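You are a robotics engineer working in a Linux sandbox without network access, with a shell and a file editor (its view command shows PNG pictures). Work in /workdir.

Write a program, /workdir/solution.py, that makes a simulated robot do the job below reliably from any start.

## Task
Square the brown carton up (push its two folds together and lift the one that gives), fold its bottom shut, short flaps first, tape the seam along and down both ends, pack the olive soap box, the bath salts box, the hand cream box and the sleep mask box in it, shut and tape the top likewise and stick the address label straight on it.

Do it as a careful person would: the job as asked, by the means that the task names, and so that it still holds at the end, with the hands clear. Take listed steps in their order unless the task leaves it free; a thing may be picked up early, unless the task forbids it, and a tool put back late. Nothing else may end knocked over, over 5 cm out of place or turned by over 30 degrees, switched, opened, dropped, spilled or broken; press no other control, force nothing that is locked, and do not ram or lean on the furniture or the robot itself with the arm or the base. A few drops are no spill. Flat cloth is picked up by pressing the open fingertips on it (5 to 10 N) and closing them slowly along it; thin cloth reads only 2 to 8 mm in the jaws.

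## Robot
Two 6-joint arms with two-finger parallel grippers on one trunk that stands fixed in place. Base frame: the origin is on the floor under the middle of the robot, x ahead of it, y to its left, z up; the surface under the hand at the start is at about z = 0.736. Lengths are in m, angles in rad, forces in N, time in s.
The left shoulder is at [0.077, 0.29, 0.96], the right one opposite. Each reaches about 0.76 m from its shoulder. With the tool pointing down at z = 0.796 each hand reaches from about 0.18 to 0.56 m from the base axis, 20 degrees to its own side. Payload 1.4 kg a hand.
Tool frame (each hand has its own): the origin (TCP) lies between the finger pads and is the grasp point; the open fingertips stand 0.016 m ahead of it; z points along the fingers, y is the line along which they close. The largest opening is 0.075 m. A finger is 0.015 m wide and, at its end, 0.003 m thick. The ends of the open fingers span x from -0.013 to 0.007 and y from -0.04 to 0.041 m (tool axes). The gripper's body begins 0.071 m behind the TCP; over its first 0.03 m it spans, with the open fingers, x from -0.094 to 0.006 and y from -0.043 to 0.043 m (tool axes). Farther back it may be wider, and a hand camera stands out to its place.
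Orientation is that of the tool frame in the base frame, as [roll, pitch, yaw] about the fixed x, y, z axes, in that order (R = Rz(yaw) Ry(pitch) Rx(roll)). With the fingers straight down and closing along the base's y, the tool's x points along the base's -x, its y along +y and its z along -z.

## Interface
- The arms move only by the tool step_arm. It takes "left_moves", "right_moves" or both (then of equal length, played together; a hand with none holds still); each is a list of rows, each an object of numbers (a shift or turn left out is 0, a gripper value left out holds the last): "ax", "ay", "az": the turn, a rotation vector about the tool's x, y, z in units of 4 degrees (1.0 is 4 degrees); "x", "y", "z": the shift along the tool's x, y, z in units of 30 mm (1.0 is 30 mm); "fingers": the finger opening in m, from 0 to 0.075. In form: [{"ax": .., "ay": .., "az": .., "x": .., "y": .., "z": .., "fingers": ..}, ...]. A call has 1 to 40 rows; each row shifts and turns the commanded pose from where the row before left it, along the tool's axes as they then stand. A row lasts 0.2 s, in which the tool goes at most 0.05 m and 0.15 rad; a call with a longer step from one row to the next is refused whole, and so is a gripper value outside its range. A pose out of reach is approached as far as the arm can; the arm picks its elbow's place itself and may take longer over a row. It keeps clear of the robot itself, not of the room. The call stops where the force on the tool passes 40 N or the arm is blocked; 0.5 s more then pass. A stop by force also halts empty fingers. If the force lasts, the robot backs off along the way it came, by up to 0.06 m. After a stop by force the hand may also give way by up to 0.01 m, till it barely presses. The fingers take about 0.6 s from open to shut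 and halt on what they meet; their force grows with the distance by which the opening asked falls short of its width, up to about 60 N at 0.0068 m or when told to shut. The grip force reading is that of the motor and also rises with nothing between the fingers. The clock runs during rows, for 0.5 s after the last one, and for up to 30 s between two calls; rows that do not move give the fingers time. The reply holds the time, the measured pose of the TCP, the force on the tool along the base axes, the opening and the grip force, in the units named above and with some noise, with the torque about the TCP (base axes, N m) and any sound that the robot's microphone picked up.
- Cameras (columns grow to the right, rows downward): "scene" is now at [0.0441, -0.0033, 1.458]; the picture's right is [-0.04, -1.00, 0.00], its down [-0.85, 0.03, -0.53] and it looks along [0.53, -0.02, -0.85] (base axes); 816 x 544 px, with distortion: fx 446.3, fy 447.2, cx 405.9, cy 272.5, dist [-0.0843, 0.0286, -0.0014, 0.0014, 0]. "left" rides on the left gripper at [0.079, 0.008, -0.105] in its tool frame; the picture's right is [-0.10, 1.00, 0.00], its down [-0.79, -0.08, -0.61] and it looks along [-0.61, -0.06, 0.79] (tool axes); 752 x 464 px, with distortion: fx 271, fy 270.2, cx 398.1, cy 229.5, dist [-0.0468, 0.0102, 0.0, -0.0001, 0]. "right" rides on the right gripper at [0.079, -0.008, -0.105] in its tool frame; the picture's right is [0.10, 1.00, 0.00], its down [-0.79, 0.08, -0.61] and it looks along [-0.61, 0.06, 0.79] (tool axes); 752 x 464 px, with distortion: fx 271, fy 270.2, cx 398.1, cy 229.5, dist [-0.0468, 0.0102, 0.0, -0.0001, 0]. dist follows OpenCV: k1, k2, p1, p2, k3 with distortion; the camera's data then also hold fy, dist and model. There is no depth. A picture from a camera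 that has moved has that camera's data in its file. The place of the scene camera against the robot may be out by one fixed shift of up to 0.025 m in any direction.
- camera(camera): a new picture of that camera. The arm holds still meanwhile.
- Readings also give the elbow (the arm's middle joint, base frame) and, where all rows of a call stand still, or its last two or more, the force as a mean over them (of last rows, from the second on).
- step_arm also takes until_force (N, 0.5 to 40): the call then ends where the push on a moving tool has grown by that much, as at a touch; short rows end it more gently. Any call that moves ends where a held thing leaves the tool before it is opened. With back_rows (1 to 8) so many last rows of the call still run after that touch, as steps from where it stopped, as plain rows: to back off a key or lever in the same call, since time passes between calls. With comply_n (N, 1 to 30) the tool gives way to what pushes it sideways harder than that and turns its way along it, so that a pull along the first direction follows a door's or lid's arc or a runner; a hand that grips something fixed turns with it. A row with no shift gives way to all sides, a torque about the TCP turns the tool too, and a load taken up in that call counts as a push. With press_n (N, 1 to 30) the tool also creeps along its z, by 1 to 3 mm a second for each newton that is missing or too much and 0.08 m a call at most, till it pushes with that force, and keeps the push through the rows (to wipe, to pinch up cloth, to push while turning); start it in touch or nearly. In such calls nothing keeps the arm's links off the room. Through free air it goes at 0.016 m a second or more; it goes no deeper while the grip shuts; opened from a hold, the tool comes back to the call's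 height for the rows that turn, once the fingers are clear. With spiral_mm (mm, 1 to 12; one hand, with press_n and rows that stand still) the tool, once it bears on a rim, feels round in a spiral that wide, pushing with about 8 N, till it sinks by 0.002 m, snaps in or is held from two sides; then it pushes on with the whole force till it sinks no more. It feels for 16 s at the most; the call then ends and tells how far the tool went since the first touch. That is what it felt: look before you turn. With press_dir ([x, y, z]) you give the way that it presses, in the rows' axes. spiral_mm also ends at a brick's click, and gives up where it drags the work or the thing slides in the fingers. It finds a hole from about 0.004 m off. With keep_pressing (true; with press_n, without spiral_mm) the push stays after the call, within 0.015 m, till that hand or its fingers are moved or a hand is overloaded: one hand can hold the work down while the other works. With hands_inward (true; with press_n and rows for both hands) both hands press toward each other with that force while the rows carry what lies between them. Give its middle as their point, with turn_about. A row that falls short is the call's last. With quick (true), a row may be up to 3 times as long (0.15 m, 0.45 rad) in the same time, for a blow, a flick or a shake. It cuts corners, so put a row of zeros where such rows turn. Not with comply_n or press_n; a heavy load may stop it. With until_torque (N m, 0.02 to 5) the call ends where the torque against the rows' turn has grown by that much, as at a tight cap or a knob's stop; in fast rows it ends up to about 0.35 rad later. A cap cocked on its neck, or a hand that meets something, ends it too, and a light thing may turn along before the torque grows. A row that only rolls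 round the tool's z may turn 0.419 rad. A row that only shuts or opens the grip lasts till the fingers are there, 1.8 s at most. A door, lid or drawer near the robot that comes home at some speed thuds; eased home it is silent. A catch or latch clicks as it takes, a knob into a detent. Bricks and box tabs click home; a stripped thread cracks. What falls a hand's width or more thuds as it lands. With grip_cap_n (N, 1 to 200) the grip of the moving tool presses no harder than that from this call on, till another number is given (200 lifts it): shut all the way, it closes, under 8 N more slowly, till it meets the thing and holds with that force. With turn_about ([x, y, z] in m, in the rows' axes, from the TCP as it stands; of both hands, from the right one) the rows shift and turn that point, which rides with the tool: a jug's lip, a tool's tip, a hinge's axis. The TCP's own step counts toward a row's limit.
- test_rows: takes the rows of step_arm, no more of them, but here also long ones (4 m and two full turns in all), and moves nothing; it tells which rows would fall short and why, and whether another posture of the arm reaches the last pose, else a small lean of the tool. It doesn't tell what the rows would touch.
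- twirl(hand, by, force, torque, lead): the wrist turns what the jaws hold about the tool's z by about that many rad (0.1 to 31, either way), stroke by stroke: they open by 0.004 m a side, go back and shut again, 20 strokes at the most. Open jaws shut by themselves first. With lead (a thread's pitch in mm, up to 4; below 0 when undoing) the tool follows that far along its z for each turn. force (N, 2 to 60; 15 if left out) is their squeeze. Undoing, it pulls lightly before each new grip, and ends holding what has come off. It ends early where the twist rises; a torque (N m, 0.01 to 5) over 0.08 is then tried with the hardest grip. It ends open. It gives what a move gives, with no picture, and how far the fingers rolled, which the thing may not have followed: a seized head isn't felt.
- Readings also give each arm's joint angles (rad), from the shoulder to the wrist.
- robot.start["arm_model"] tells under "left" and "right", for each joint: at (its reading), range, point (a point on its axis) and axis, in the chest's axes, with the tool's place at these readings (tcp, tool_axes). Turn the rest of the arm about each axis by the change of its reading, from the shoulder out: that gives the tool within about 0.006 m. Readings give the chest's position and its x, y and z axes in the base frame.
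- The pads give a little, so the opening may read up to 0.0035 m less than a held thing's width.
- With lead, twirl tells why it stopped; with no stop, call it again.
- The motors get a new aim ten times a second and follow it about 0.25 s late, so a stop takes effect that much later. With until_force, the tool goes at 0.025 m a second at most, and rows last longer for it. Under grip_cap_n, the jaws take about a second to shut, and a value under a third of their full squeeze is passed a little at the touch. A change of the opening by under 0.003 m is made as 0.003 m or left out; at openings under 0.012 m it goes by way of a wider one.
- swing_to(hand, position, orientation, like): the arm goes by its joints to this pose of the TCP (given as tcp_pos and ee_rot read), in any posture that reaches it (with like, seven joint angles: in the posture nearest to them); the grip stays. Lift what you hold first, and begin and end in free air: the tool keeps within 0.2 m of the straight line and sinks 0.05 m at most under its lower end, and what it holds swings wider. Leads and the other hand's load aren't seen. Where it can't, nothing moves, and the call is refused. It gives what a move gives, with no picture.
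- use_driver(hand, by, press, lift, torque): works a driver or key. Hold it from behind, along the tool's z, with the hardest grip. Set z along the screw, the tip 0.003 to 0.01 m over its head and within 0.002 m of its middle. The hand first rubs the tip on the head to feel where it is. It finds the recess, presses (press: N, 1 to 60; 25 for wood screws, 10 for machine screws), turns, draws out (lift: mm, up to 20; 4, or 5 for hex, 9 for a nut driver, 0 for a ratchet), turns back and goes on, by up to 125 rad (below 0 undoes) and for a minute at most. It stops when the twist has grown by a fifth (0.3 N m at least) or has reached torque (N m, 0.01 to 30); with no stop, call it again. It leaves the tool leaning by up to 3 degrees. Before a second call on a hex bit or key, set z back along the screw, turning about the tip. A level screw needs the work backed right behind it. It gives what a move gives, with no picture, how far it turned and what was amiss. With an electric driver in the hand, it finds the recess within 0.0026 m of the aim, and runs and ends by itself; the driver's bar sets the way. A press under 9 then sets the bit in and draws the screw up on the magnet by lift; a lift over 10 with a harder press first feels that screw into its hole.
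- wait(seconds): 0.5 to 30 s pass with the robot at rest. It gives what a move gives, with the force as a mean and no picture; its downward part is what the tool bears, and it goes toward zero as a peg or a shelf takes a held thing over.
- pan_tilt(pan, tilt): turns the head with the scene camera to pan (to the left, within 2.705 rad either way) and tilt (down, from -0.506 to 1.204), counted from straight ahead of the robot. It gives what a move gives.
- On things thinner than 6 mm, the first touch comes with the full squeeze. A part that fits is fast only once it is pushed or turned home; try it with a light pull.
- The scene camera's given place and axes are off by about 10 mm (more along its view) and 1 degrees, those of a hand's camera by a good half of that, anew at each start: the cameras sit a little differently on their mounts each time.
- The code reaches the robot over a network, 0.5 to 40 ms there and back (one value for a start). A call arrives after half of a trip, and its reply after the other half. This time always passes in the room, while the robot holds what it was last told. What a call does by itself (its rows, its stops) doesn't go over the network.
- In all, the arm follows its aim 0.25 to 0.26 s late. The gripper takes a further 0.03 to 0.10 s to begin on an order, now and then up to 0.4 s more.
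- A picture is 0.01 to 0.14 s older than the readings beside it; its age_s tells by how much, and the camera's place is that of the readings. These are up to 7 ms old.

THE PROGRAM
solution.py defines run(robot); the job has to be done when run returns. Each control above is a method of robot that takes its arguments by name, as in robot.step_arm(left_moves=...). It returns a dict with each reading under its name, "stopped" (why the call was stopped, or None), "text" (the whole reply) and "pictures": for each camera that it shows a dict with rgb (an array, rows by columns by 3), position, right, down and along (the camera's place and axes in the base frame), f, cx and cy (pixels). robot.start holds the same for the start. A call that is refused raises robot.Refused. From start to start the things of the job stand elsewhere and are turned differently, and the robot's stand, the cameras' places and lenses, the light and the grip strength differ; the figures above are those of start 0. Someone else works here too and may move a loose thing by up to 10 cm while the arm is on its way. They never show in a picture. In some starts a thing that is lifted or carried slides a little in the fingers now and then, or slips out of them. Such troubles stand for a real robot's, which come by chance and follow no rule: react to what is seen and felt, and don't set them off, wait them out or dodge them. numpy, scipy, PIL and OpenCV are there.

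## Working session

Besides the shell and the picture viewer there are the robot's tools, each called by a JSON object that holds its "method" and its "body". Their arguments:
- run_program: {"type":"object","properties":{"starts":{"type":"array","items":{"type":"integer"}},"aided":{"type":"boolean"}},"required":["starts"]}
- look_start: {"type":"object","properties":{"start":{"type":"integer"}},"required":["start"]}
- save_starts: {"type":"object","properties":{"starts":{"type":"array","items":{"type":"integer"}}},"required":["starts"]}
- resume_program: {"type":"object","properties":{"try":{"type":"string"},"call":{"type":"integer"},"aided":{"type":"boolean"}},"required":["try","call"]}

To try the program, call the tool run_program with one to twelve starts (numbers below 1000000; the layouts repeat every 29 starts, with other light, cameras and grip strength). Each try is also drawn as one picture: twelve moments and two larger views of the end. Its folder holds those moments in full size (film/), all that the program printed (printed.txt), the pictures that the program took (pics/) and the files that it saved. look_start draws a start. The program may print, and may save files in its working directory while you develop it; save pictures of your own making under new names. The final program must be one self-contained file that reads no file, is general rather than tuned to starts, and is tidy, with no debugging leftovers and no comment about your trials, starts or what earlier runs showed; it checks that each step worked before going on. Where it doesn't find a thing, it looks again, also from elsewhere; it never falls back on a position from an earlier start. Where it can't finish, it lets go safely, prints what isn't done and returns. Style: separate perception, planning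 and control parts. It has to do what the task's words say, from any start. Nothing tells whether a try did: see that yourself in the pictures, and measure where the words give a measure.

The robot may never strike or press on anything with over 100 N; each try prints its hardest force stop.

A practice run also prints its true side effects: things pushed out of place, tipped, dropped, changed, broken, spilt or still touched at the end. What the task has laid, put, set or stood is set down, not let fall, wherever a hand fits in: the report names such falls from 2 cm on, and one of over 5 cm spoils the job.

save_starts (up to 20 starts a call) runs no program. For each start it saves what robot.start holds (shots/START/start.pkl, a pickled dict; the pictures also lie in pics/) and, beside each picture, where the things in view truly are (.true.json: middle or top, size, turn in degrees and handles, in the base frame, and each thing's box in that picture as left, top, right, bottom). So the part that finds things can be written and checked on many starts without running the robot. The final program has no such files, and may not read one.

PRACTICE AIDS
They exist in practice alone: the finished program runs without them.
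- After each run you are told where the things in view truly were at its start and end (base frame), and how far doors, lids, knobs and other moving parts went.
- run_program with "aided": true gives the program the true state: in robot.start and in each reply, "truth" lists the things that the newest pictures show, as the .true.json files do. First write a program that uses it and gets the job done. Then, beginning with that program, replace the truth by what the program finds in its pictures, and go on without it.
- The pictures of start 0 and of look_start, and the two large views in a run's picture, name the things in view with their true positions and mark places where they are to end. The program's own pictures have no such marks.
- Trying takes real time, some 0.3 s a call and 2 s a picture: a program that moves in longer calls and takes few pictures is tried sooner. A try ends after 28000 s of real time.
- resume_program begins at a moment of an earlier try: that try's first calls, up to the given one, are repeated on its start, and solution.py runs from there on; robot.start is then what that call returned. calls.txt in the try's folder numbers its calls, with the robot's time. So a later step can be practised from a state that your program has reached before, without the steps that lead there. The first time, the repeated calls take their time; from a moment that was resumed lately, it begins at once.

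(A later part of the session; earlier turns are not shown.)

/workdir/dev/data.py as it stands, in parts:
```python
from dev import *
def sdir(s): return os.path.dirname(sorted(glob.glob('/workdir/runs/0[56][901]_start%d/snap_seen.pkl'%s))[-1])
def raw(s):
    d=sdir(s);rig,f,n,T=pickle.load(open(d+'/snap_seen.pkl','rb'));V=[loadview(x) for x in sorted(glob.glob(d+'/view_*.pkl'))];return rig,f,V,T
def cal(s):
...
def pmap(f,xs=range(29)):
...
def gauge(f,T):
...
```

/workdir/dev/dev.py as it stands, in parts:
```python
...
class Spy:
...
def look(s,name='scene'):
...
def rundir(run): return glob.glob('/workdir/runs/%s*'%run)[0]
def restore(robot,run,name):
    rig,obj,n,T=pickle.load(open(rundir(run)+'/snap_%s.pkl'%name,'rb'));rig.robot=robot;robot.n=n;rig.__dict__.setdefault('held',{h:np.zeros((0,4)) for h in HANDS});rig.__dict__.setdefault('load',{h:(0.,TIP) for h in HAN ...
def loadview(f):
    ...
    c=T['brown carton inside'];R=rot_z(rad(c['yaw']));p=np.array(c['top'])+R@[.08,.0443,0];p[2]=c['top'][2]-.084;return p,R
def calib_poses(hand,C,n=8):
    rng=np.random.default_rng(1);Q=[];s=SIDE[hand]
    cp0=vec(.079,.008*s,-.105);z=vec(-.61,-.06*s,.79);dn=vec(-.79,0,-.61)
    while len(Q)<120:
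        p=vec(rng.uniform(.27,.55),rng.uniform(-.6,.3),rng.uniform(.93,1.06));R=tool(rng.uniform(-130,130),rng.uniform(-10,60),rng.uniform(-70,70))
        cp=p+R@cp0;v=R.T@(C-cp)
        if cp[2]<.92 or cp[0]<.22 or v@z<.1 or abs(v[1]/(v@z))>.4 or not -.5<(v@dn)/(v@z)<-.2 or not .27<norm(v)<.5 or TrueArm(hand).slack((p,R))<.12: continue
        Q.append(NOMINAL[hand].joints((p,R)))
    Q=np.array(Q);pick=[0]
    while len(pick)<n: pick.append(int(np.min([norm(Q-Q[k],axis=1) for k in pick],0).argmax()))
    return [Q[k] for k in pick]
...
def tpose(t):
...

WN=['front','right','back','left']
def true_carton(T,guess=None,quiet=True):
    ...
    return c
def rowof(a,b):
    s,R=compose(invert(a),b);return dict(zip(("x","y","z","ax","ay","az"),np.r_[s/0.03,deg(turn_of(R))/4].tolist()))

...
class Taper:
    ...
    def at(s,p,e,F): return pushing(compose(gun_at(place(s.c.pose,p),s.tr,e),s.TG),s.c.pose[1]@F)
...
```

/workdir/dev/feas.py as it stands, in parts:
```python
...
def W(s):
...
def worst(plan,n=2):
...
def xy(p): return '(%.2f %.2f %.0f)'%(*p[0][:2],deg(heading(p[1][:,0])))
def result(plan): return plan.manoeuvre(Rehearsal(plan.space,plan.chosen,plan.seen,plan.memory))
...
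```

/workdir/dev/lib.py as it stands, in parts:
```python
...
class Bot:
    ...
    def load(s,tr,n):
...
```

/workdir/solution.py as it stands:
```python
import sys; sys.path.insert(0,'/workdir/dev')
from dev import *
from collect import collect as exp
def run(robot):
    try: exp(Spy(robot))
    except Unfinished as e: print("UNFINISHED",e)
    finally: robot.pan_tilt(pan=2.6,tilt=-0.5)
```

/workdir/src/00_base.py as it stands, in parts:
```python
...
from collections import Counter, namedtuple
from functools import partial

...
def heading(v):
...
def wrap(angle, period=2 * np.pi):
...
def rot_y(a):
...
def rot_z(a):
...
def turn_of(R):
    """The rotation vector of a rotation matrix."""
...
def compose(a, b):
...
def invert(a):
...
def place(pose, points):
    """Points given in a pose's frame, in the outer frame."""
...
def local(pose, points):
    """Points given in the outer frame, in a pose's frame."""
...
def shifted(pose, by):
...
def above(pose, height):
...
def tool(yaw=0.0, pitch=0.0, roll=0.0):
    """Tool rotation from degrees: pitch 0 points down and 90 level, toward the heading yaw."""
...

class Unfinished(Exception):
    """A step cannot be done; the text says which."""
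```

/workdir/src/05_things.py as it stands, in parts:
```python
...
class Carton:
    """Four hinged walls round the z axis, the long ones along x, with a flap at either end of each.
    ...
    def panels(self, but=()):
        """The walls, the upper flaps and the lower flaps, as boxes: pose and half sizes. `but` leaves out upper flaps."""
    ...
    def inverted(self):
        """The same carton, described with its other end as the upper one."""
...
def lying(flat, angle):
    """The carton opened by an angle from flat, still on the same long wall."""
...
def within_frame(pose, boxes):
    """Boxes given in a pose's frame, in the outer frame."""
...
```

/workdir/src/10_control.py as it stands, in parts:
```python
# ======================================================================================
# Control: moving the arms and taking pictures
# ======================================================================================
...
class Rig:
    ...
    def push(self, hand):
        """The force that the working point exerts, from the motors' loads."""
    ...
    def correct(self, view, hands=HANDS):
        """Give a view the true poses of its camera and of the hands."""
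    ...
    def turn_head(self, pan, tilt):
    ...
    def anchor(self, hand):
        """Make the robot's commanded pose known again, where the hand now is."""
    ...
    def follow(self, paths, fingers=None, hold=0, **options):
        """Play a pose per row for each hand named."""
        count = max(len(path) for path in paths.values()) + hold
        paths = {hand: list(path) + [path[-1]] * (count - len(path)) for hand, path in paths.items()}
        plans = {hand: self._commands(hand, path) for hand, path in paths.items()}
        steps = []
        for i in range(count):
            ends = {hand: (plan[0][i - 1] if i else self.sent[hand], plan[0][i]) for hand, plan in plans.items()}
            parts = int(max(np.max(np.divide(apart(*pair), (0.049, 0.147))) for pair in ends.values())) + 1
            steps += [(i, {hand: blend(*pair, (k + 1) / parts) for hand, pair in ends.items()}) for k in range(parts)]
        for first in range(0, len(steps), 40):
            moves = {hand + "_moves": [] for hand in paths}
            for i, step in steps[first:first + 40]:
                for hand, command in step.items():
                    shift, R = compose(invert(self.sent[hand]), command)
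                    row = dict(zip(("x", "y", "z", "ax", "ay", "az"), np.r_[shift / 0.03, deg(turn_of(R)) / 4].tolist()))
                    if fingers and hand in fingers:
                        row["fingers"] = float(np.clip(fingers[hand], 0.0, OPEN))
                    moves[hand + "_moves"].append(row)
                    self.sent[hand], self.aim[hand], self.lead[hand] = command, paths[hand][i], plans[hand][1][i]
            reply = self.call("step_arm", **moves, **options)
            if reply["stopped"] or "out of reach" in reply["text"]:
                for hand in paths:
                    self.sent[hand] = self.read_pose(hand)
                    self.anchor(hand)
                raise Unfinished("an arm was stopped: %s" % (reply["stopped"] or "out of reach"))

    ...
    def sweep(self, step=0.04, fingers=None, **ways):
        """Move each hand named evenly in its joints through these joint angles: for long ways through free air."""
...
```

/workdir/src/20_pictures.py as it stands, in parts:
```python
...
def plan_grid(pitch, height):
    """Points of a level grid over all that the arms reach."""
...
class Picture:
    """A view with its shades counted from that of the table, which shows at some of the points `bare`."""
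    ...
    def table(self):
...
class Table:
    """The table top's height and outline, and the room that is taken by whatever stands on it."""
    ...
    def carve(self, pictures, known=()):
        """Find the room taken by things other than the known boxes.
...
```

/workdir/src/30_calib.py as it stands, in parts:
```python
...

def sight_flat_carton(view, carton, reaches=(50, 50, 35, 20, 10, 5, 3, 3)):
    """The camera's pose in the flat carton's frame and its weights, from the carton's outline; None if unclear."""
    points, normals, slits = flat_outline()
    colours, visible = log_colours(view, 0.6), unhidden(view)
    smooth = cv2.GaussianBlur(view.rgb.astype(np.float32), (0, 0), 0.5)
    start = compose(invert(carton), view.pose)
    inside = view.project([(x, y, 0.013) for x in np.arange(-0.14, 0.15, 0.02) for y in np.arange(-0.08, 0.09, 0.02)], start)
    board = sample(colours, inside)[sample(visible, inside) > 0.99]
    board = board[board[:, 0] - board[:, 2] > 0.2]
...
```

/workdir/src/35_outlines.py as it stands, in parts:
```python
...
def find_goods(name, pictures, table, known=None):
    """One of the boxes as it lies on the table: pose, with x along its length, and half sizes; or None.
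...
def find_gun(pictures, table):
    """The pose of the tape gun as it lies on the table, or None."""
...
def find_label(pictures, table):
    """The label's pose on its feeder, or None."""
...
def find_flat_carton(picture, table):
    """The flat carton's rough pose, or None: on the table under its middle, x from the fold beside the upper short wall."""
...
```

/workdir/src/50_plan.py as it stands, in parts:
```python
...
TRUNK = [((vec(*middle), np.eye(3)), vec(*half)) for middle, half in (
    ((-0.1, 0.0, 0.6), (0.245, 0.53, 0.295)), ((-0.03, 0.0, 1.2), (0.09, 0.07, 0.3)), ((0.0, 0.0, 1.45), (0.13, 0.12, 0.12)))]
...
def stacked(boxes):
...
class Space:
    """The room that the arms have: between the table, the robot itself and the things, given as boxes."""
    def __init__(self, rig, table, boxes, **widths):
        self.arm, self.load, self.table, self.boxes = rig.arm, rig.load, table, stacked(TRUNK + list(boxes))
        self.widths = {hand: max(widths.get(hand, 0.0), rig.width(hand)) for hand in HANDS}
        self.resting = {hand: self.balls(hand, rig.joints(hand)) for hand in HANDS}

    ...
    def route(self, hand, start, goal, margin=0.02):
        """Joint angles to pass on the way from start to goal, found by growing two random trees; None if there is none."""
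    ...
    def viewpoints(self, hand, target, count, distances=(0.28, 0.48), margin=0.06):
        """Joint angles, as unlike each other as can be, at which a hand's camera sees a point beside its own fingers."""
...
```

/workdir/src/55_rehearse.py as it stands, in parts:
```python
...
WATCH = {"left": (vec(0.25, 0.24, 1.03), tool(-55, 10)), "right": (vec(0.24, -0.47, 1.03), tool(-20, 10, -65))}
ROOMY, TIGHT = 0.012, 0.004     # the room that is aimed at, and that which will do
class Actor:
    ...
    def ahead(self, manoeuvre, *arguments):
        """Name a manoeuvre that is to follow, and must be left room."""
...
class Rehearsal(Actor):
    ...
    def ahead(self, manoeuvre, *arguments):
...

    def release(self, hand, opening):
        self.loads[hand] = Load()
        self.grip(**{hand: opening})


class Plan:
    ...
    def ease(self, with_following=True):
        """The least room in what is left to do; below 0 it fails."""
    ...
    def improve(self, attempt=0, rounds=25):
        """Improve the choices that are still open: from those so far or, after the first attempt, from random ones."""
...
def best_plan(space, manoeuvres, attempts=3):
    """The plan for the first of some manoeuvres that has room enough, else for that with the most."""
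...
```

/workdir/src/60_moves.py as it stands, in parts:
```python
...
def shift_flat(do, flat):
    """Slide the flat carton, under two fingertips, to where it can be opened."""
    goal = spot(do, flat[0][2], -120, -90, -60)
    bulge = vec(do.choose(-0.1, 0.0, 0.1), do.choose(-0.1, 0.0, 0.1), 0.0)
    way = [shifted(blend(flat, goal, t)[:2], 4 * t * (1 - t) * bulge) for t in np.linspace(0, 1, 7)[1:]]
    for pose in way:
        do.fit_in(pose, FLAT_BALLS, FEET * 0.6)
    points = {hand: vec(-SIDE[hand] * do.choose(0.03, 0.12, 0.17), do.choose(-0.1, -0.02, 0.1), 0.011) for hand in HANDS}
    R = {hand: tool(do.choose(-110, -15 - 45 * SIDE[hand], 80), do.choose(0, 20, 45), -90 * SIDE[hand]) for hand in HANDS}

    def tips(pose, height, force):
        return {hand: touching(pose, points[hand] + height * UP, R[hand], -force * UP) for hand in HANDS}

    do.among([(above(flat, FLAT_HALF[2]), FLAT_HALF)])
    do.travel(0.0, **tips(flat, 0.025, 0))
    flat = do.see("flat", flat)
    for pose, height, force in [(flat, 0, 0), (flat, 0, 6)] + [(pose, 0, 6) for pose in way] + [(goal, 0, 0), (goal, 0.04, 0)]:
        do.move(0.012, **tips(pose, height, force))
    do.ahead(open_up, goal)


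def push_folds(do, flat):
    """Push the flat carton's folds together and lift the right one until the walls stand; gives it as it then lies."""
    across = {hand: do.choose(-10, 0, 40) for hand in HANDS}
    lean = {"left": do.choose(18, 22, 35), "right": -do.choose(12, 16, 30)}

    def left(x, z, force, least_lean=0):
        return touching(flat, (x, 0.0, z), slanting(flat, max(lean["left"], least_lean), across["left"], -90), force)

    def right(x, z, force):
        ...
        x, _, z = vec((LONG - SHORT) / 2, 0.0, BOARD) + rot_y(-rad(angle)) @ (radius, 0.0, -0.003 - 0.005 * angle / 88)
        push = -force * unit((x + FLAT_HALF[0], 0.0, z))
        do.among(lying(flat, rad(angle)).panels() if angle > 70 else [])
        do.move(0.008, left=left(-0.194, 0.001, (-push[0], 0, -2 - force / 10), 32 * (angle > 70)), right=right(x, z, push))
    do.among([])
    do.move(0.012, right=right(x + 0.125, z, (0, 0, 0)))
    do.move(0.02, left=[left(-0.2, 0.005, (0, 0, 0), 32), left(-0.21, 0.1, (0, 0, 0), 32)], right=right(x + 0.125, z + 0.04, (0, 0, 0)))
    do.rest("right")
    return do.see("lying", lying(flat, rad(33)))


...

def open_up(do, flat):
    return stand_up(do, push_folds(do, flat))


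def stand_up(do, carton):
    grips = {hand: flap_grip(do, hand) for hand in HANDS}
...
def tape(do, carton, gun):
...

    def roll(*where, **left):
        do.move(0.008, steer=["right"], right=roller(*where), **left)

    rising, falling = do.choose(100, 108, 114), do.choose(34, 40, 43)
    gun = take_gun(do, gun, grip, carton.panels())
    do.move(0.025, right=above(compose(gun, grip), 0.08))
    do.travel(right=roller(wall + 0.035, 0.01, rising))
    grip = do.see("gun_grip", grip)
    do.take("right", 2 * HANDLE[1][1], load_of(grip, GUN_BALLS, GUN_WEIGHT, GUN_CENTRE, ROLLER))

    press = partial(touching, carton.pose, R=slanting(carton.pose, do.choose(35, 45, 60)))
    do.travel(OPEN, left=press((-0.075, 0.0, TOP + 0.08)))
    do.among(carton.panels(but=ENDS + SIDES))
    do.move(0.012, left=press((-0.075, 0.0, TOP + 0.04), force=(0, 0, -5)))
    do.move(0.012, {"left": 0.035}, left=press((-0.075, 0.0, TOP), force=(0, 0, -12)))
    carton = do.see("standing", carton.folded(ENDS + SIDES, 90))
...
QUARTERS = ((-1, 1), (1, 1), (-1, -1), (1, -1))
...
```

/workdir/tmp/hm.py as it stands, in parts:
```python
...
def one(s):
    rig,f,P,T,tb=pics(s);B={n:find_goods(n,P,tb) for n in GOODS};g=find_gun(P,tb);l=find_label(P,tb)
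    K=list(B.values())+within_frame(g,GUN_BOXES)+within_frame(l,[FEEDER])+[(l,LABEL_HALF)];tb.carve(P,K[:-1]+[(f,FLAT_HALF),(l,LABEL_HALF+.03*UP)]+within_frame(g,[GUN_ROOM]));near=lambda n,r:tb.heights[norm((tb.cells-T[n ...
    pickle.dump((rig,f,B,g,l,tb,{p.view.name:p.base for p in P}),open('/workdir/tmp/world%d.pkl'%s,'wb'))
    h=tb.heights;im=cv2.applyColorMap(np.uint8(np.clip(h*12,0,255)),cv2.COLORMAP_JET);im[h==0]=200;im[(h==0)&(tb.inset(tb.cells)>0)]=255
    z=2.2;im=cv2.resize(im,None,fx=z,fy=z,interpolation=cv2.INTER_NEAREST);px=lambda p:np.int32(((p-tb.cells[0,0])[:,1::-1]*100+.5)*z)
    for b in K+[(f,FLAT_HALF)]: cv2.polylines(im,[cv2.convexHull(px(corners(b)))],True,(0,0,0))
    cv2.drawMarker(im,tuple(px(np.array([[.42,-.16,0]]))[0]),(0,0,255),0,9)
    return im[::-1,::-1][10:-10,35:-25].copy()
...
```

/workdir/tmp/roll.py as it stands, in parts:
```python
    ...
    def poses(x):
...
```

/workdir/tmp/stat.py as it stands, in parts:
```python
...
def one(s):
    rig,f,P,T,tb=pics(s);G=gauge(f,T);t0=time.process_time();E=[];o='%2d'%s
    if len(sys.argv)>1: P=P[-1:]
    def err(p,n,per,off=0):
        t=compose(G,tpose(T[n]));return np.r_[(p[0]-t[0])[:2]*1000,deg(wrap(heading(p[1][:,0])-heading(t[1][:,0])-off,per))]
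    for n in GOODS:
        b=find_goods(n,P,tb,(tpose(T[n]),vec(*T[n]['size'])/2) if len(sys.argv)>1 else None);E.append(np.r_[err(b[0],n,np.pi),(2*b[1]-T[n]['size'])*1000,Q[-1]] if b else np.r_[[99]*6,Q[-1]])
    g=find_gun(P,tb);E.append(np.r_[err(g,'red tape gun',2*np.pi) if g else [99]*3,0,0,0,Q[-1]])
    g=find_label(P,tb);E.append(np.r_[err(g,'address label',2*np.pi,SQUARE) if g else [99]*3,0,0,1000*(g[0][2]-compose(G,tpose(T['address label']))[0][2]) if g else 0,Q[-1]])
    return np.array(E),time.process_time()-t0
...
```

```bash
cd /workdir && cat > src/70_perform.py <<'E'


# ======================================================================================
# Control: performing a planned manoeuvre
# ======================================================================================

def go(rig, table, boxes, hand, goal, fingers=None, margins=(0.025, 0.008)):
    """Bring an arm to some joint angles, round the things."""
    fingers = {} if fingers is None else {hand: fingers}
    space, start = Space(rig, table, boxes, **fingers), rig.arm[hand].joints(rig.aim[hand])
    if fingers or np.abs(goal - start).max() > 0.001:
        way = next(filter(None, (space.route(hand, start, goal, margin) for margin in margins)), None)
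        if way is None:
            raise Unfinished("the %s arm has no free way" % hand)
        rig.trim[hand] = np.zeros(6)
        rig.sweep(fingers=fingers, **{hand: way})


class Performance(Actor):
    """Plays a planned manoeuvre on the robot, and plans the rest anew after each look."""

    def __init__(self, rig, senses, plan):
        super().__init__(plan.chosen)
        self.rig, self.senses, self.plan = rig, senses, plan

    def see(self, sense, expected, *details):
        self.plan.seen.append(getattr(self.senses, sense)(expected, *details))
        if self.plan.ease() < TIGHT:
            self.plan.improve()
        if self.plan.ease(with_following=False) < -ROOMY:
            raise Unfinished("the work has moved out of reach")
        return self.plan.seen[-1]

    def go(self, hand, pose, fingers=None):
        go(self.rig, self.plan.space.table, self.plan.space.things + self.work, hand, self.rig.arm[hand].joints(pose), fingers)

    def travel(self, fingers=None, **poses):
        """Bring the hands through free air to poses, one after the other."""
        for hand, pose in poses.items():
            self.go(hand, pose, fingers)
        self.rig.settle(*poses)

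    def rest(self, *hands):
        for hand in hands:
            self.go(hand, WATCH[hand])

    def move(self, step, fingers=None, hold=0, steer=(), settle=(), **ways):
        """Move in straight lines, by `step` a row. Then the hands in `steer` or `settle` make up for their lag."""
        self.rig.move(step, fingers, hold, **ways)
        self.rig.settle(*settle)
        for hand in steer:
            self.rig.steer(hand)

    def grip(self, **openings):
        self.rig.grip(**openings)

    def take(self, hand, thickness, load=Load(), most=200):
        """Shut a hand on something that thick."""
        self.rig.grip(most, **{hand: 0.0})
        if not max(0.4 * thickness, thickness - 0.012, 0.0002) < self.rig.width(hand) < 1.2 * thickness + 0.005:
            raise Unfinished("the %s hand has missed its grip" % hand)
        self.rig.load[hand] = load

    def release(self, hand, by):
        self.rig.load[hand], self.rig.trim[hand] = Load(), self.rig.trim[hand] * (self.rig.load[hand].weight < 2)
        self.rig.grip(**{hand: self.rig.width(hand) + by})
E
cat > src/80_job.py <<'E'


# ======================================================================================
# The job
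# ======================================================================================

def turned(box, flip):
    return (box[0][0], box[0][1] @ rot_z(np.pi * flip)), box[1]


class Job:
    """The steps of the job, and what is known of the things between them."""

    def __init__(self, rig, senses):
        self.rig, self.senses = rig, senses
        self.table = self.flat = self.carton = self.gun = self.gun_home = self.label = None
        self.goods, self.packed = {}, {}

    def things(self, *but):
        named = {name: [box] for name, box in self.goods.items()}
        named["carton"] = self.carton.panels() if self.carton else [(above(self.flat, FLAT_HALF[2]), FLAT_HALF)]
        named["gun"] = within_frame(self.gun, GUN_BOXES)
        named["label"] = within_frame(self.label, [FEEDER]) + [(self.label, LABEL_HALF)]
        return [box for name, boxes in named.items() if name not in but for box in boxes]

    def plan(self, handled, *manoeuvres, attempts=3):
        return best_plan(Space(self.rig, self.table, self.things(*handled)), manoeuvres, attempts)

    def perform(self, plan):
        if plan.ease(with_following=False) < -TIGHT:
            raise Unfinished("the arms have no room for it")
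        return plan.manoeuvre(Performance(self.rig, self.senses, plan))

    def rest(self, poses=WATCH):
        for hand in HANDS:
            go(self.rig, self.table, self.things(), hand, self.rig.arm[hand].joints(poses[hand]))

    def regard(self, carton):
        self.carton = carton
        self.rest()
        self.carton = self.senses.standing(carton)

    def work_on_carton(self, manoeuvre, *handled):
        """Perform a manoeuvre on the standing carton, after carrying that to a better place if need be."""
        plan = self.plan(("carton",) + handled, partial(manoeuvre, carton=self.carton), attempts=2)
        if plan.ease(with_following=False) < 0:
            better = self.plan(("carton",) + handled, partial(restand, carton=self.carton, following=manoeuvre))
            if better.ease() > plan.ease(with_following=False) + TIGHT / 2:
                self.regard(self.perform(better))
                plan = self.plan(("carton",) + handled, partial(manoeuvre, carton=self.carton))
        return self.perform(plan)

    def park_gun(self):
        self.gun = self.perform(self.plan(["gun"], partial(park_gun, gun=self.gun)))
        self.rest()

    def open_carton(self):
        for _ in range(3):
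            plan = self.plan(["carton"], partial(open_up, flat=self.flat), attempts=1)
            if plan.ease(with_following=False) > 0:
                break
            self.flat = self.perform(self.plan(["carton"], partial(shift_flat, flat=self.flat)))
            self.rest()
            self.flat = self.senses.flat(self.flat)
        self.carton = self.perform(plan)

    def square(self):
        self.regard(self.perform(self.plan(["carton"], partial(stand_up, carton=self.carton))))

    def fold(self):
        tallest = max((2 * half[2] for _, half in self.packed.values()), default=0.0)
        deepest = 90 + deg(np.arcsin(min((2 * SHORT_HINGE - BOARD - tallest) / FLAP, 0.7)))
        self.regard(self.work_on_carton(partial(fold, gun=self.gun, deepest=deepest), "gun"))

    def tape(self):
        self.regard(self.work_on_carton(partial(tape, gun=self.gun), "gun"))

    def lay_down(self):
        self.carton = self.perform(self.plan(["carton"], partial(lay_down, carton=self.carton, height=self.table.height)))
        self.carton = self.senses.standing(self.carton)

    def set_upright(self):
        self.regard(self.perform(self.plan(["carton"], partial(set_upright, carton=self.carton, height=self.table.height))))

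    def pack(self, name):
        for _ in range(3):
            box, quarter = self.goods[name], QUARTERS[len(self.packed)]
            task = dict(name=name, carton=self.carton, quarter=quarter, packed=within_frame(self.carton.pose, self.packed.values()))
            plan = self.plan(["carton", name], *(partial(pack, box=turned(box, flip), **task) for flip in (0, 1)), attempts=1)
            if plan.ease() > 0:
                break
            self.goods[name] = self.perform(self.plan(["carton", name], *(
                partial(pass_on, box=turned(box, flip), hand=hand, yaw=yaw, **task) for hand in HANDS for flip in (0, 1) for yaw in (-45, 135)), attempts=2))
            self.rest()
            self.goods[name] = self.senses.box(self.goods[name][0], name), box[1]
        pose, half = self.perform(plan)
        self.packed[name] = compose(invert(self.carton.pose), pose), half
        del self.goods[name]
        self.regard(self.carton)

    def stick_label(self):
        self.work_on_carton(partial(stick_label, label=self.label), "label")
        self.regard(self.carton)

    def return_gun(self):
        self.gun = self.perform(self.plan(["gun"], partial(move_gun, gun=self.gun, goal=self.gun_home)))
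        self.rest()

    def steps(self):
        return [("laying the tape gun ready", self.park_gun), ("opening the carton", self.open_carton), ("squaring it up", self.square),
                ("folding the bottom", self.fold), ("taping the bottom", self.tape),
                ("laying it on its side", self.lay_down), ("setting it upright", self.set_upright),
                *(("packing the " + name, partial(self.pack, name)) for name in GOODS),
                ("folding the top", self.fold), ("taping the top", self.tape),
                ("sticking the label on", self.stick_label), ("putting the tape gun back", self.return_gun)]
E
python3 - <<'E'
def sub(f,a,b):
    s=open(f).read();assert a in s,(f,a);open(f,'w').write(s.replace(a,b))
sub('src/50_plan.py','''        self.arm, self.load, self.table, self.boxes = rig.arm, rig.load, table, stacked(TRUNK + list(boxes))
''','''        self.arm, self.load, self.table, self.things, self.boxes = rig.arm, rig.load, table, boxes, stacked(TRUNK + boxes)
''')
sub('src/55_rehearse.py','''    def release(self, hand, opening):
        self.loads[hand] = Load()
        self.grip(**{hand: opening})''','''    def release(self, hand, by):
        self.loads[hand] = Load()
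        self.grip(**{hand: min(self.widths[hand] + by, OPEN)})''')
f='src/60_moves.py'
sub(f,'''    do.ahead(open_up, goal)
''','''    do.ahead(open_up, goal)
    return goal
''')
sub(f,'def push_folds(','def open_up(')
sub(f,'''    return do.see("lying", lying(flat, rad(33)))
''','''    carton = do.see("lying", lying(flat, rad(33)))
    do.ahead(stand_up, carton)
    return carton
''')
sub(f,'''def open_up(do, flat):
    return stand_up(do, push_folds(do, flat))


''','')
s=open('dev/dev.py').read()
keep=s[:s.index('def calib_poses')]+'''def tpose(t): return vec(*t['centre']),rot_z(rad(t['yaw']))\n'''+s[s.index("WN=['front'"):s.index('def rowof')]
a=keep.index("rig.__dict__.setdefault('held'");b=keep.index("robot.T={**T")
keep=keep[:a]+"rig.load={h:l if isinstance(l,Load) else Load() for h,l in rig.load.items()};"+keep[b:]
open('dev/dev.py','w').write(keep)
E
cat > dev/sub.py <<'E'
def sub(f,a,b):
    import glob
    f=glob.glob('/workdir/src/%s*'%f)[0] if '/' not in f else f
    s=open(f).read();assert a in s,(f,a);open(f,'w').write(s.replace(a,b))
def between(f,a,b,new):
    import glob
    f=glob.glob('/workdir/src/%s*'%f)[0] if '/' not in f else f
    s=open(f).read();i=s.index(a);j=s.index(b,i+1) if b else len(s);open(f,'w').write(s[:i]+new+s[j:])
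E
cat > dev/dry.py <<'E'
"kinematic dry run of the whole job: dry.py starts [first last]"
from feas import *
class FakeRig(Rig):
    def joints(s,h): return s.arm[h].joints(s.aim[h])
    def width(s,h): return s.w[h]
    def settle(s,*a,**k): s.t+=.7*bool(a)
    def steer(s,h): pass
    def follow(s,paths,fingers=None,hold=0,**k):
        s.t+=.5+.2*(hold+max(map(len,paths.values())))
        for h,p in paths.items(): s.aim[h]=p[-1]
        s.w.update(fingers or {})
class Echo:
    def __getattr__(s,n): return lambda e,*a:e
def take(s,hand,thickness,load=Load(),most=200): s.rig.w[hand]=thickness;s.rig.load[hand]=load
Performance.take=take
LOG=[]
_plan=Job.plan
def plan(s,handled,*ms,**k):
    t=time.process_time();p=_plan(s,handled,*ms,**k);p.t=time.process_time()-t
    if p.ease()<.002 or VERB:
        r=result(p);r=r.pose if isinstance(r,Carton) else r[0] if isinstance(r[0],tuple) else r
        if VERB or not(p.manoeuvre.func.__name__=='pack' and p.ease()<-.003): LOG.append('%s%s %s [%.0fs]'%(p.manoeuvre.func.__name__,xy(r),worst(p),p.t))
    return p
Job.plan=plan
_perf=Job.perform;DONE=[]
def perform(s,p): DONE.append(p.manoeuvre.func.__name__);return _perf(s,p)
Job.perform=perform
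VERB='-v' in sys.argv
def job(s):
    rig,f,B,g,l,tb=W(s);rig.__class__=FakeRig;rig.t=0;rig.w=dict.fromkeys(HANDS,OPEN)
    J=Job(rig,Echo());J.table,J.flat,J.goods,J.gun,J.gun_home,J.label=tb,f,B,g,g,l;return J
def one(s):
    LOG.clear();DONE.clear();t=time.process_time();J=job(s);J.rest();end='ok'
    a,b=[int(x) for x in sys.argv[2:4]] if len(sys.argv)>3 else (0,99)
    if a: J.__dict__.update(pickle.load(open('/workdir/tmp/dry%d_%d.pkl'%(s,a),'rb')))
    try:
        for i,(n,f) in list(enumerate(J.steps()))[a:b+1]:
            f();pickle.dump({k:v for k,v in J.__dict__.items() if k!='senses'},open('/workdir/tmp/dry%d_%d.pkl'%(s,i+1),'wb'))
    except Unfinished as e: end='FAIL %d %s: %s'%(i,n,e)
    print('%d %s sim %.0f cpu %.0f %s'%(s,end,J.rig.t,time.process_time()-t,' '.join('%s*%d'%(k,DONE.count(k)) for k in('shift_flat','restand','pass_on') if k in DONE))+''.join('\n    '+l for l in LOG),flush=True)
if __name__=='__main__': pmap(one,eval(sys.argv[1]))
E
time python3 dev/dry.py "[14,0]" -v
```

```text
14 FAIL 7 packing the olive soap box: the arms have no room for it sim 361 cpu 72 pass_on*3
    park_gun(0.50 -0.54 35) 12 lay_gun:260 r.table [0s]
    open_up(0.41 -0.20 -92) 4 fold_flaps:214 arms [6s]
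    stand_up(0.40 -0.13 -91) 4 fold_flaps:214 arms [4s]
    fold(0.42 -0.18 -53) 4 fold_flaps:214 arms [3s]
    tape(0.42 -0.18 -53) 9 tape:329 r.work [0s]
    lay_down(0.41 -0.15 -92) 12 carry:354 r.J4 [1s]
    set_upright(0.41 -0.16 -84) -5 put_box:435 r.work, -5 put_box:437 r.work [15s]
    pack(0.44 -0.11 -84) -7 put_box:436 r.work, -7 put_box:437 r.work [1s]
    pass_on(0.42 -0.01 81) -4 put_box:437 r.work, -2 put_box:435 r.work [12s]
    pack(0.44 -0.11 -84) -9 put_box:436 r.work, -9 put_box:437 r.work [1s]
    pass_on(0.47 -0.01 87) -3 pick_box:422 l.work, 0 pass_on:469 fit [13s]
    pack(0.44 -0.11 -84) -7 put_box:436 r.work, -7 put_box:437 r.work [0s]
    pass_on(0.43 -0.01 84) -3 put_box:436 r.work, -3 put_box:437 r.work [14s]
0 FAIL 7 packing the olive soap box: the right arm has no free way sim 358 cpu 73 pass_on*3
    park_gun(0.50 -0.57 37) 12 move_gun:270 r.things [0s]
    open_up(0.42 -0.24 -104) 6 fold_flaps:214 r.work [7s]
    stand_up(0.40 -0.14 -91) 4 fold_flaps:214 arms [3s]
    fold(0.42 -0.18 -52) 6 fold_flaps:216 r.work [3s]
    tape(0.42 -0.18 -52) 9 tape:329 r.work [0s]
    lay_down(0.40 -0.14 -94) 12 carry:361 r.J4 [1s]
    set_upright(0.38 -0.14 -80) -6 put_box:435 r.work, -5 put_box:436 r.work [11s]
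    pack(0.41 -0.08 -80) -4 put_box:438 r.work, -4 put_box:437 r.work [1s]
    pass_on(0.47 -0.02 83) -4 put_box:435 r.work, -4 put_box:437 r.work [13s]
    pack(0.42 -0.08 -80) -3 put_box:436 r.work, -3 put_box:437 r.work [1s]
    pass_on(0.44 -0.00 -3) -3 pass_on:469 fit, -3 put_box:435 r.work [14s]
    pack(0.41 -0.08 -80) -9 put_box:435 r.work, -8 put_box:436 r.work [1s]
    pass_on(0.45 -0.09 7) -5 put_box:435 r.work, -4 put_box:436 r.work [14s]
real	1m13.471s
user	2m25.434s
sys	0m0.176s
```

```bash
cd /workdir && cat > src/45_senses.py <<'E'


# ======================================================================================
# Perception: looking at the work
# ======================================================================================

CAMERAS = ("scene",) + HANDS


class Senses:
    """Takes pictures and finds in them how a thing differs from what is expected of it."""

    def __init__(self, rig):
        self.rig, self.table, self.usual = rig, None, {}

    def picture(self, view):
        picture = Picture(view, self.table.bare, self.usual.get(view.name))
        self.usual[view.name] = picture.base
        return picture

    def pictures(self, *cameras):
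        return [self.picture(self.rig.look(camera)) for camera in cameras or CAMERAS]

    def calibrate(self, views, flat):
        """Find the robot's errors from views of the flat carton, and give that's true pose."""
        own = [[view for view in views if view.name == hand] for hand in HANDS]
        tips = [(mine[0], pixels) for mine, pixels in zip(own, map(find_fingertips, own)) if pixels is not None]
        for reaches in ((50, 50, 35, 20, 10, 5, 3, 3), (10, 5, 3, 3)):
            sightings = [pair for pair in ((view, sight_flat_carton(view, flat, reaches)) for view in views) if pair[1]]
            if min(sum(view.name == hand for view, _ in sightings) for hand in HANDS) < 4:
                raise Unfinished("the hands' cameras do not see the flat carton")
            flat, misfit = calibrate(self.rig, flat, sightings, tips)
            for view in views:
                self.rig.correct(view)
        self.rig.aim = {hand: self.rig.pose(hand) for hand in HANDS}
        if misfit > 6:
            raise Unfinished("the views of the flat carton do not agree")
        return flat
E
cat > /tmp/e.py <<'E'
import sys;sys.path.insert(0,'/workdir/dev')
from sub import *
sub('30','def sight_flat_carton(view, carton, reaches=(50, 50, 35, 20, 10, 5, 3, 3)):','def sight_flat_carton(view, carton, reaches):')
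sub('00','''class Unfinished(Exception):
    """A step cannot be done; the text says which."""
''','''class Unfinished(Exception):
    """A step cannot be done; the text says why."""


def found(thing, name):
    if thing is None:
        raise Unfinished("the %s is not to be seen" % name)
    return thing
''')
sub('80','def turned(box','''ASIDE = {"left": (vec(0.18, 0.52, 1.0), tool(55, 10)), "right": (vec(0.17, -0.55, 1.0), tool(-60, 10))}
ROUGH_TABLE_HEIGHT = 0.736


def turned(box''')
sub('80','''    def park_gun(self):''','''    def tour(self, hand, *stops):
        """Views by a hand's camera from some lists of joint angles."""
        views = []
        for pending in stops:
            while pending:
                goal = pending.pop(int(np.abs(pending - self.rig.joints(hand)).sum(1).argmin()))
                with suppress(Unfinished):
                    go(self.rig, self.table, [], hand, goal, margins=[0.05])
                    views.append(self.rig.look(hand))
        go(self.rig, self.table, [], hand, self.rig.arm[hand].joints(ASIDE[hand]), margins=(0.05, 0.03))
        return views

    def survey(self):
        """Look at the table with all cameras, calibrate the robot on the flat carton, and find the things."""
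        rig, senses = self.rig, self.senses
        for hand in HANDS:
            rig.anchor(hand)
        rig.sweep(fingers=dict.fromkeys(HANDS, OPEN), **{hand: [rig.arm[hand].joints(ASIDE[hand])] for hand in HANDS})
        rig.turn_head(-0.2, 1.0)
        first = [Picture(rig.look(), plan_grid(0.01, ROUGH_TABLE_HEIGHT)[25:55, 50:130].reshape(-1, 3))]
        self.table = senses.table = Table(first[0], ROUGH_TABLE_HEIGHT)
        flat = found(find_flat_carton(first[0], self.table), "flat carton")
        self.table.carve(first, [(flat, FLAT_HALF + 0.008)])
        goods = [box[0][0] for box in (find_goods(name, first, self.table) for name in GOODS) if box]
        beside = {"left": np.median(goods or [flat[0] + 0.35 * Y], 0), "right": (find_gun(first, self.table) or shifted(flat, -0.3 * Y))[0]}
        views = [first[0].view]
        for hand in HANDS:
            space = Space(rig, self.table, [])
            views += self.tour(hand, space.viewpoints(hand, flat[0], 8), space.viewpoints(hand, beside[hand], 3, (0.3, 0.4)))
        views.append(rig.look())
        self.flat = senses.calibrate(views, flat)
        self.table = senses.table = Table(senses.picture(views[-1]), self.flat[0][2])
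        pictures = [senses.picture(view) for view in views]
        self.goods = {name: found(find_goods(name, pictures, self.table), name) for name in GOODS}
        self.gun = self.gun_home = found(find_gun(pictures, self.table), "tape gun")
        self.label = found(find_label(pictures, self.table), "label")
        self.table.carve(pictures, self.things() + [(self.label, LABEL_HALF + 0.03 * UP)] + within_frame(self.gun, [GUN_ROOM]))
        self.rest()

    def park_gun(self):''')
sub('80','return [("laying the tape gun ready", self.park_gun), ("opening','return [("finding the things", self.survey), ("laying the tape gun ready", self.park_gun),\n                ("opening')
sub('00','from functools','from contextlib import suppress\nfrom functools')
import re
for f in ('30_calib','35_outlines','50_plan'):
    p='/workdir/src/%s.py'%f;s=open(p).read()
    s=re.sub(r'\bfound\b(?! by)',{'30_calib':'edges','35_outlines':'fits','50_plan':'good'}[f],s);open(p,'w').write(s)
E
python3 /tmp/e.py
cat > dev/aid.py <<'E'
"runs Job steps with logging; truth senses where asked"
from feas import *
class Truth(Senses):
    "answers from the truth; saves the pictures for offline work"
    USE={'flat','lying','hanging','standing','gun','gun_grip','box','label'}
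    def T(s): return s.rig.robot.now
    def carton(s,e):
        for g in (e,e.inverted()):
            c=true_carton(s.now,g);c=c.at(compose(s.G,c.pose));c=c if g is e else c.inverted()
            if c.pose[1][:,2]@e.pose[1][:,2]>0: break
        return c
    def true(s,n,e,*a):
        if n in('lying','hanging','standing'): return s.carton(e)
        if n=='flat':
            c=true_carton(s.now);p=compose(s.G,c.pose);return vec(*p[0][:2],e[0][2]),rot_z(heading(p[1][:,0]))
        if n=='gun': p=compose(s.G,tpose(s.now['red tape gun']));return vec(*p[0][:2],e[0][2]),p[1]
        if n=='label': p=compose(s.G,tpose(s.now['address label']));return p[0],p[1]@rot_z(SQUARE)
        if n=='box':
            t=s.now[a[0]];p=compose(s.G,tpose(t));y=heading(p[1][:,int(t['size'][1]>t['size'][0])]);y0=heading(e[1][:,0]);return vec(*p[0][:2],e[0][2]),rot_z(y0+wrap(y-y0,np.pi))
        if n=='gun_grip':
            g=s.now['red tape gun'];P=compose(s.rig.pose('right'),invert(e));c=local(P,place(s.G,g['centre']));d=c-local(P,place(s.G,g['handles'][0]))
            return compose(invert((c,rot_y(-np.arctan2(d[2],d[0])))),e)
def diff(a,e):
    if isinstance(a,Carton): return '%s th%.0f up%s lo%s'%(diff(a.pose,e.pose),deg(a.angle),*np.round(deg(a.flaps)).astype(int))
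    return 'd%s r%s'%(np.round(local(e,a[0])*1000).astype(int),np.round(deg(turn_of(e[1].T@a[1]))).astype(int))
def sq(t): return ' '.join(t.split()).replace('[ ','[')
def wrapsense(n):
    def f(s,e,*a):
        r=s.rig.robot;n0=r.n;s.now={};real=getattr(Senses,n,None);got=None;look=Rig.look
        def lk(rig,name='scene'): v=look(rig,name);s.now.update(v.truth);return v
        Rig.look=lk
        try:
            if real: got=real(s,e,*a)
            else:
                for c in CAMERAS: s.rig.look(c)
        except Unfinished as x:
            print('   sense',n,'failed:',x)
            if n not in s.USE: raise
        finally:
            Rig.look=look
            try: t=s.true(n,e,*a) if s.now else None
            except (KeyError,AttributeError) as x: t=None
            pickle.dump(dict(sense=n,expected=e,details=a,true=t,got=got,views=(n0+1,r.n),usual=s.usual),open('sense_%04d.pkl'%r.n,'wb'))
        out=t if n in s.USE and t is not None else got if got is not None else e
        print(sq('#%d %s %s'%(r.n,n,diff(out,e))+(' ERR '+err(got,t) if got is not None and t is not None else '')))
        return out
    setattr(Truth,n,f)
def err(g,t): return diff(Carton(g.pose,g.angle-t.angle,g.flaps-t.flaps),t) if isinstance(g,Carton) else diff(g,t)
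for n in list(Truth.USE): wrapsense(n)
_perf=Job.perform
def perform(s,p):
    r=result(p);r=r.pose if isinstance(r,Carton) else r[0] if isinstance(r[0],tuple) else r
    print('>',p.manoeuvre.func.__name__,xy(r),worst(p) if p.ease()<.003 else '');return _perf(s,p)
Job.perform=perform
_call=Rig.call
def call(s,name,**kw):
    "trace of each move to trace.txt"
    r=_call(s,name,**kw)
    if name=='step_arm':
        import traceback
        w=next(('%s:%d'%(fr.name,fr.lineno) for fr in traceback.extract_stack()[::-1] if ('60_moves' in fr.filename or '80_job' in fr.filename) and fr.name!='roll'),'')
        T=s.robot.now;t=''
        try: c=true_carton(T);t='C%s y%.0f z%s th%.0f %s'%(np.round(c.pose[0]*1000).astype(int),deg(heading(c.pose[1][:,0])),np.round(c.pose[1][:,2],2),deg(c.angle),np.round(deg(c.flaps)).astype(int).ravel())
        except Exception: c=None
        with open('trace.txt','a') as f: print(sq('#%d %s %s %s'%(s.robot.n,w,' '.join('%s lag%s P%s w%.1f'%(h[0],np.round(s.lag(h)*1000).astype(int),np.round(s.push(h)).astype(int),s.width(h)*1000) for h in HANDS if h+'_moves' in kw),t)),file=f)
        with open('trace.pkl','ab') as f: pickle.dump(dict(n=s.robot.n,where=w,T=T,aim=dict(s.aim),pose={h:s.pose(h) for h in HANDS},w={h:s.width(h) for h in HANDS},load=dict(s.load),text=r['text'],t=r.get('t')),f)
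    return r
Rig.call=call
def save(J,i):
    r=J.rig.robot;J.rig.robot=None;J.rig.reading={k:v for k,v in J.rig.reading.items() if k!='pictures'}
    pickle.dump((J,r.n,r.T),open('job_%d.pkl'%i,'wb'));J.rig.robot=r;print('== step',i,'at call',r.n,'t %.0f cpu %.0f'%(J.rig.reading['t'],time.process_time()))
def load(robot,run,i):
    J,robot.n,T=pickle.load(open(rundir(run)+'/job_%d.pkl'%i,'rb'));J.rig.robot=robot;robot.T={**T,**robot.T};return J
def steps(robot,last=99,run=None,first=0,skip=()):
    if run: J=load(robot,run,first)
    else: rig=Rig(robot);J=Job(rig,Truth(rig))
    for i,(n,f) in list(enumerate(J.steps()))[first:last+1]:
        if i in skip: continue
        try: f()
        except Unfinished:
            for c in CAMERAS: J.rig.look(c)
            raise
        if i==0 and robot.T:
            from data import gauge
            J.senses.G=gauge(J.flat,robot.T)
        save(J,i+1)
    return J
E
cat > dev/mk.sh <<'E'
#!/bin/bash
{ echo "import sys; sys.path.insert(0,'/workdir/dev')"; echo "from aid import *"; cat; cat <<'X'
def run(robot):
    try: exp(Spy(robot))
    except Unfinished as e: print("UNFINISHED",e)
    finally: robot.pan_tilt(pan=2.6,tilt=-0.5)
X
} > /workdir/solution.py
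E
sed -i 's/if len(sys.argv)>3 else (0,99)/if len(sys.argv)>3 else (1,99)/; s/    if a: J.__dict__/    if a>1: J.__dict__/' dev/dry.py
time python3 dev/dry.py "range(29)" 1 6
```

```text
0 ok sim 276 cpu 16 
1 ok sim 296 cpu 48 shift_flat*1
    open_up(0.48 -0.22 -73) -6 open_up:75 r.things, -5 open_up:76 r.things [4s]
3 FAIL 1 laying the tape gun ready: the arms have no room for it sim 7 cpu 0 
    park_gun(0.47 -0.54 46) -14 lay_gun:260 r.things, -14 park_gun:283 fit [0s]
2 FAIL 6 laying it on its side: the arms have no room for it sim 257 cpu 35 
    park_gun(0.50 -0.54 48) -2 take_gun:250 r.reach, 0 take_gun:253 r.reach [1s]
    open_up(0.53 -0.19 -97) 0 stand_and_lock:151 r.J4, 2 stand_and_lock:141 foot [8s]
    stand_up(0.46 -0.16 -90) 1 stand_and_lock:151 r.J4, 2 stand_and_lock:141 foot [14s]
    lay_down(0.49 -0.11 -101) -42 carry:354 r.reach, -33 carry:356 r.J4 [3s]
5 FAIL 6 laying it on its side: the arms have no room for it sim 256 cpu 22 
    lay_down(0.46 -0.13 -96) -6 carry:354 r.J4, 1 carry:356 r.J4 [4s]
4 FAIL 2 opening the carton: the arms have no room for it sim 21 cpu 37 shift_flat*1
    open_up(0.48 -0.25 -88) -3 open_up:75 r.things, -0 open_up:82 l.things [8s]
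    shift_flat(0.44 -0.13 -75) -12 shift_flat:43 fit, 3 shift_flat:54 l.things [29s]
6 ok sim 296 cpu 30 shift_flat*1
    open_up(0.46 -0.25 -72) -25 open_up:75 r.things, -20 open_up:76 r.things [5s]
7 ok sim 273 cpu 22 
8 FAIL 2 opening the carton: the arms have no room for it sim 22 cpu 33 shift_flat*1
    open_up(0.45 -0.27 -73) -20 open_up:75 r.things, -16 open_up:76 r.things [8s]
    shift_flat(0.41 -0.13 -85) -12 shift_flat:43 fit, 4 fold_flaps:214 arms [25s]
10 FAIL 1 laying the tape gun ready: the arms have no room for it sim 7 cpu 0 
    park_gun(0.50 -0.56 41) -14 lay_gun:260 r.things, -14 park_gun:283 fit [0s]
9 FAIL 2 opening the carton: the arms have no room for it sim 24 cpu 33 shift_flat*1
    open_up(0.45 -0.27 -0) -416 lift_and_shear:103 l.reach, -406 lift_and_shear:119 l.reach [4s]
    shift_flat(0.43 -0.13 -80) -32 stand_and_lock:141 fit, -12 shift_flat:43 fit [28s]
11 FAIL 6 laying it on its side: the arms have no room for it sim 278 cpu 32 shift_flat*1
    open_up(0.52 -0.26 -96) -8 open_up:75 r.things, -2 open_up:76 r.things [6s]
    lay_down(0.47 -0.12 -95) -46 carry:354 r.reach, -35 carry:356 r.J4 [4s]
12 FAIL 6 laying it on its side: the arms have no room for it sim 282 cpu 31 shift_flat*1
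    open_up(0.53 -0.27 -80) -7 open_up:75 r.things, -7 open_up:76 r.things [6s]
    lay_down(0.49 -0.13 -94) -14 carry:354 r.J4, 3 carry:361 r.J4 [4s]
13 FAIL 2 opening the carton: the work has moved out of reach sim 51 cpu 10 
    open_up(0.37 -0.12 -70) -40 lift_and_shear:103 l.things, -27 lift_and_shear:105 l.things [6s]
14 ok sim 270 cpu 16 
15 FAIL 2 opening the carton: the arms have no room for it sim 22 cpu 31 shift_flat*1
    open_up(0.50 -0.28 -98) -6 open_up:75 r.things, 0 open_up:76 r.things [7s]
    shift_flat(0.45 -0.09 -75) -12 shift_flat:43 fit, 2 open_up:71 foot [24s]
17 FAIL 1 laying the tape gun ready: the arms have no room for it sim 7 cpu 0 
    park_gun(0.50 -0.53 49) -14 lay_gun:260 r.things, -14 park_gun:283 fit [0s]
16 FAIL 2 opening the carton: the arms have no room for it sim 22 cpu 33 shift_flat*1
    open_up(0.51 -0.22 -83) -16 open_up:75 r.things, -12 open_up:76 r.things [7s]
    shift_flat(0.44 -0.07 -80) -12 shift_flat:43 fit, 4 fold_flaps:214 r.work [26s]
19 ok sim 296 cpu 44 shift_flat*1
    open_up(0.50 -0.22 -82) -7 open_up:75 r.things, -6 open_up:76 r.things [6s]
18 ok sim 301 cpu 59 shift_flat*1
    open_up(0.52 -0.22 -93) -12 open_up:75 l.things, -10 open_up:85 l.things [3s]
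    shift_flat(0.50 -0.26 -105) 2 open_up:82 l.things, 2 shift_flat:43 fit [33s]
21 ok sim 276 cpu 16 
22 ok sim 271 cpu 16 
23 ok sim 273 cpu 17 
20 ok sim 297 cpu 54 shift_flat*1
    open_up(0.46 -0.21 -92) -12 open_up:85 l.things, -11 open_up:75 l.things [6s]
24 ok sim 297 cpu 32 shift_flat*1
    open_up(0.48 -0.13 -91) -11 open_up:85 l.things, -7 open_up:82 l.things [4s]
25 FAIL 2 opening the carton: the arms have no room for it sim 22 cpu 33 shift_flat*1
    open_up(0.48 -0.29 -94) -9 open_up:75 r.things, -7 open_up:76 r.things [7s]
    shift_flat(0.42 -0.12 -83) -13 shift_flat:43 fit [26s]
26 ok sim 272 cpu 21 
27 FAIL 2 opening the carton: the arms have no room for it sim 21 cpu 36 shift_flat*1
    open_up(0.46 -0.28 -114) -14 open_up:85 l.things, -9 open_up:82 l.things [5s]
    shift_flat(0.42 -0.12 -89) -12 shift_flat:43 fit, -5 open_up:82 l.things [30s]
28 FAIL 2 opening the carton: the arms have no room for it sim 21 cpu 37 shift_flat*1
    open_up(0.48 -0.28 -81) -20 open_up:75 r.things, -15 open_up:76 r.things [7s]
    shift_flat(0.40 -0.16 -92) -12 shift_flat:43 fit, 1 fold_flaps:214 r.work [29s]
real	6m50.588s
user	13m14.628s
sys	0m0.682s
```

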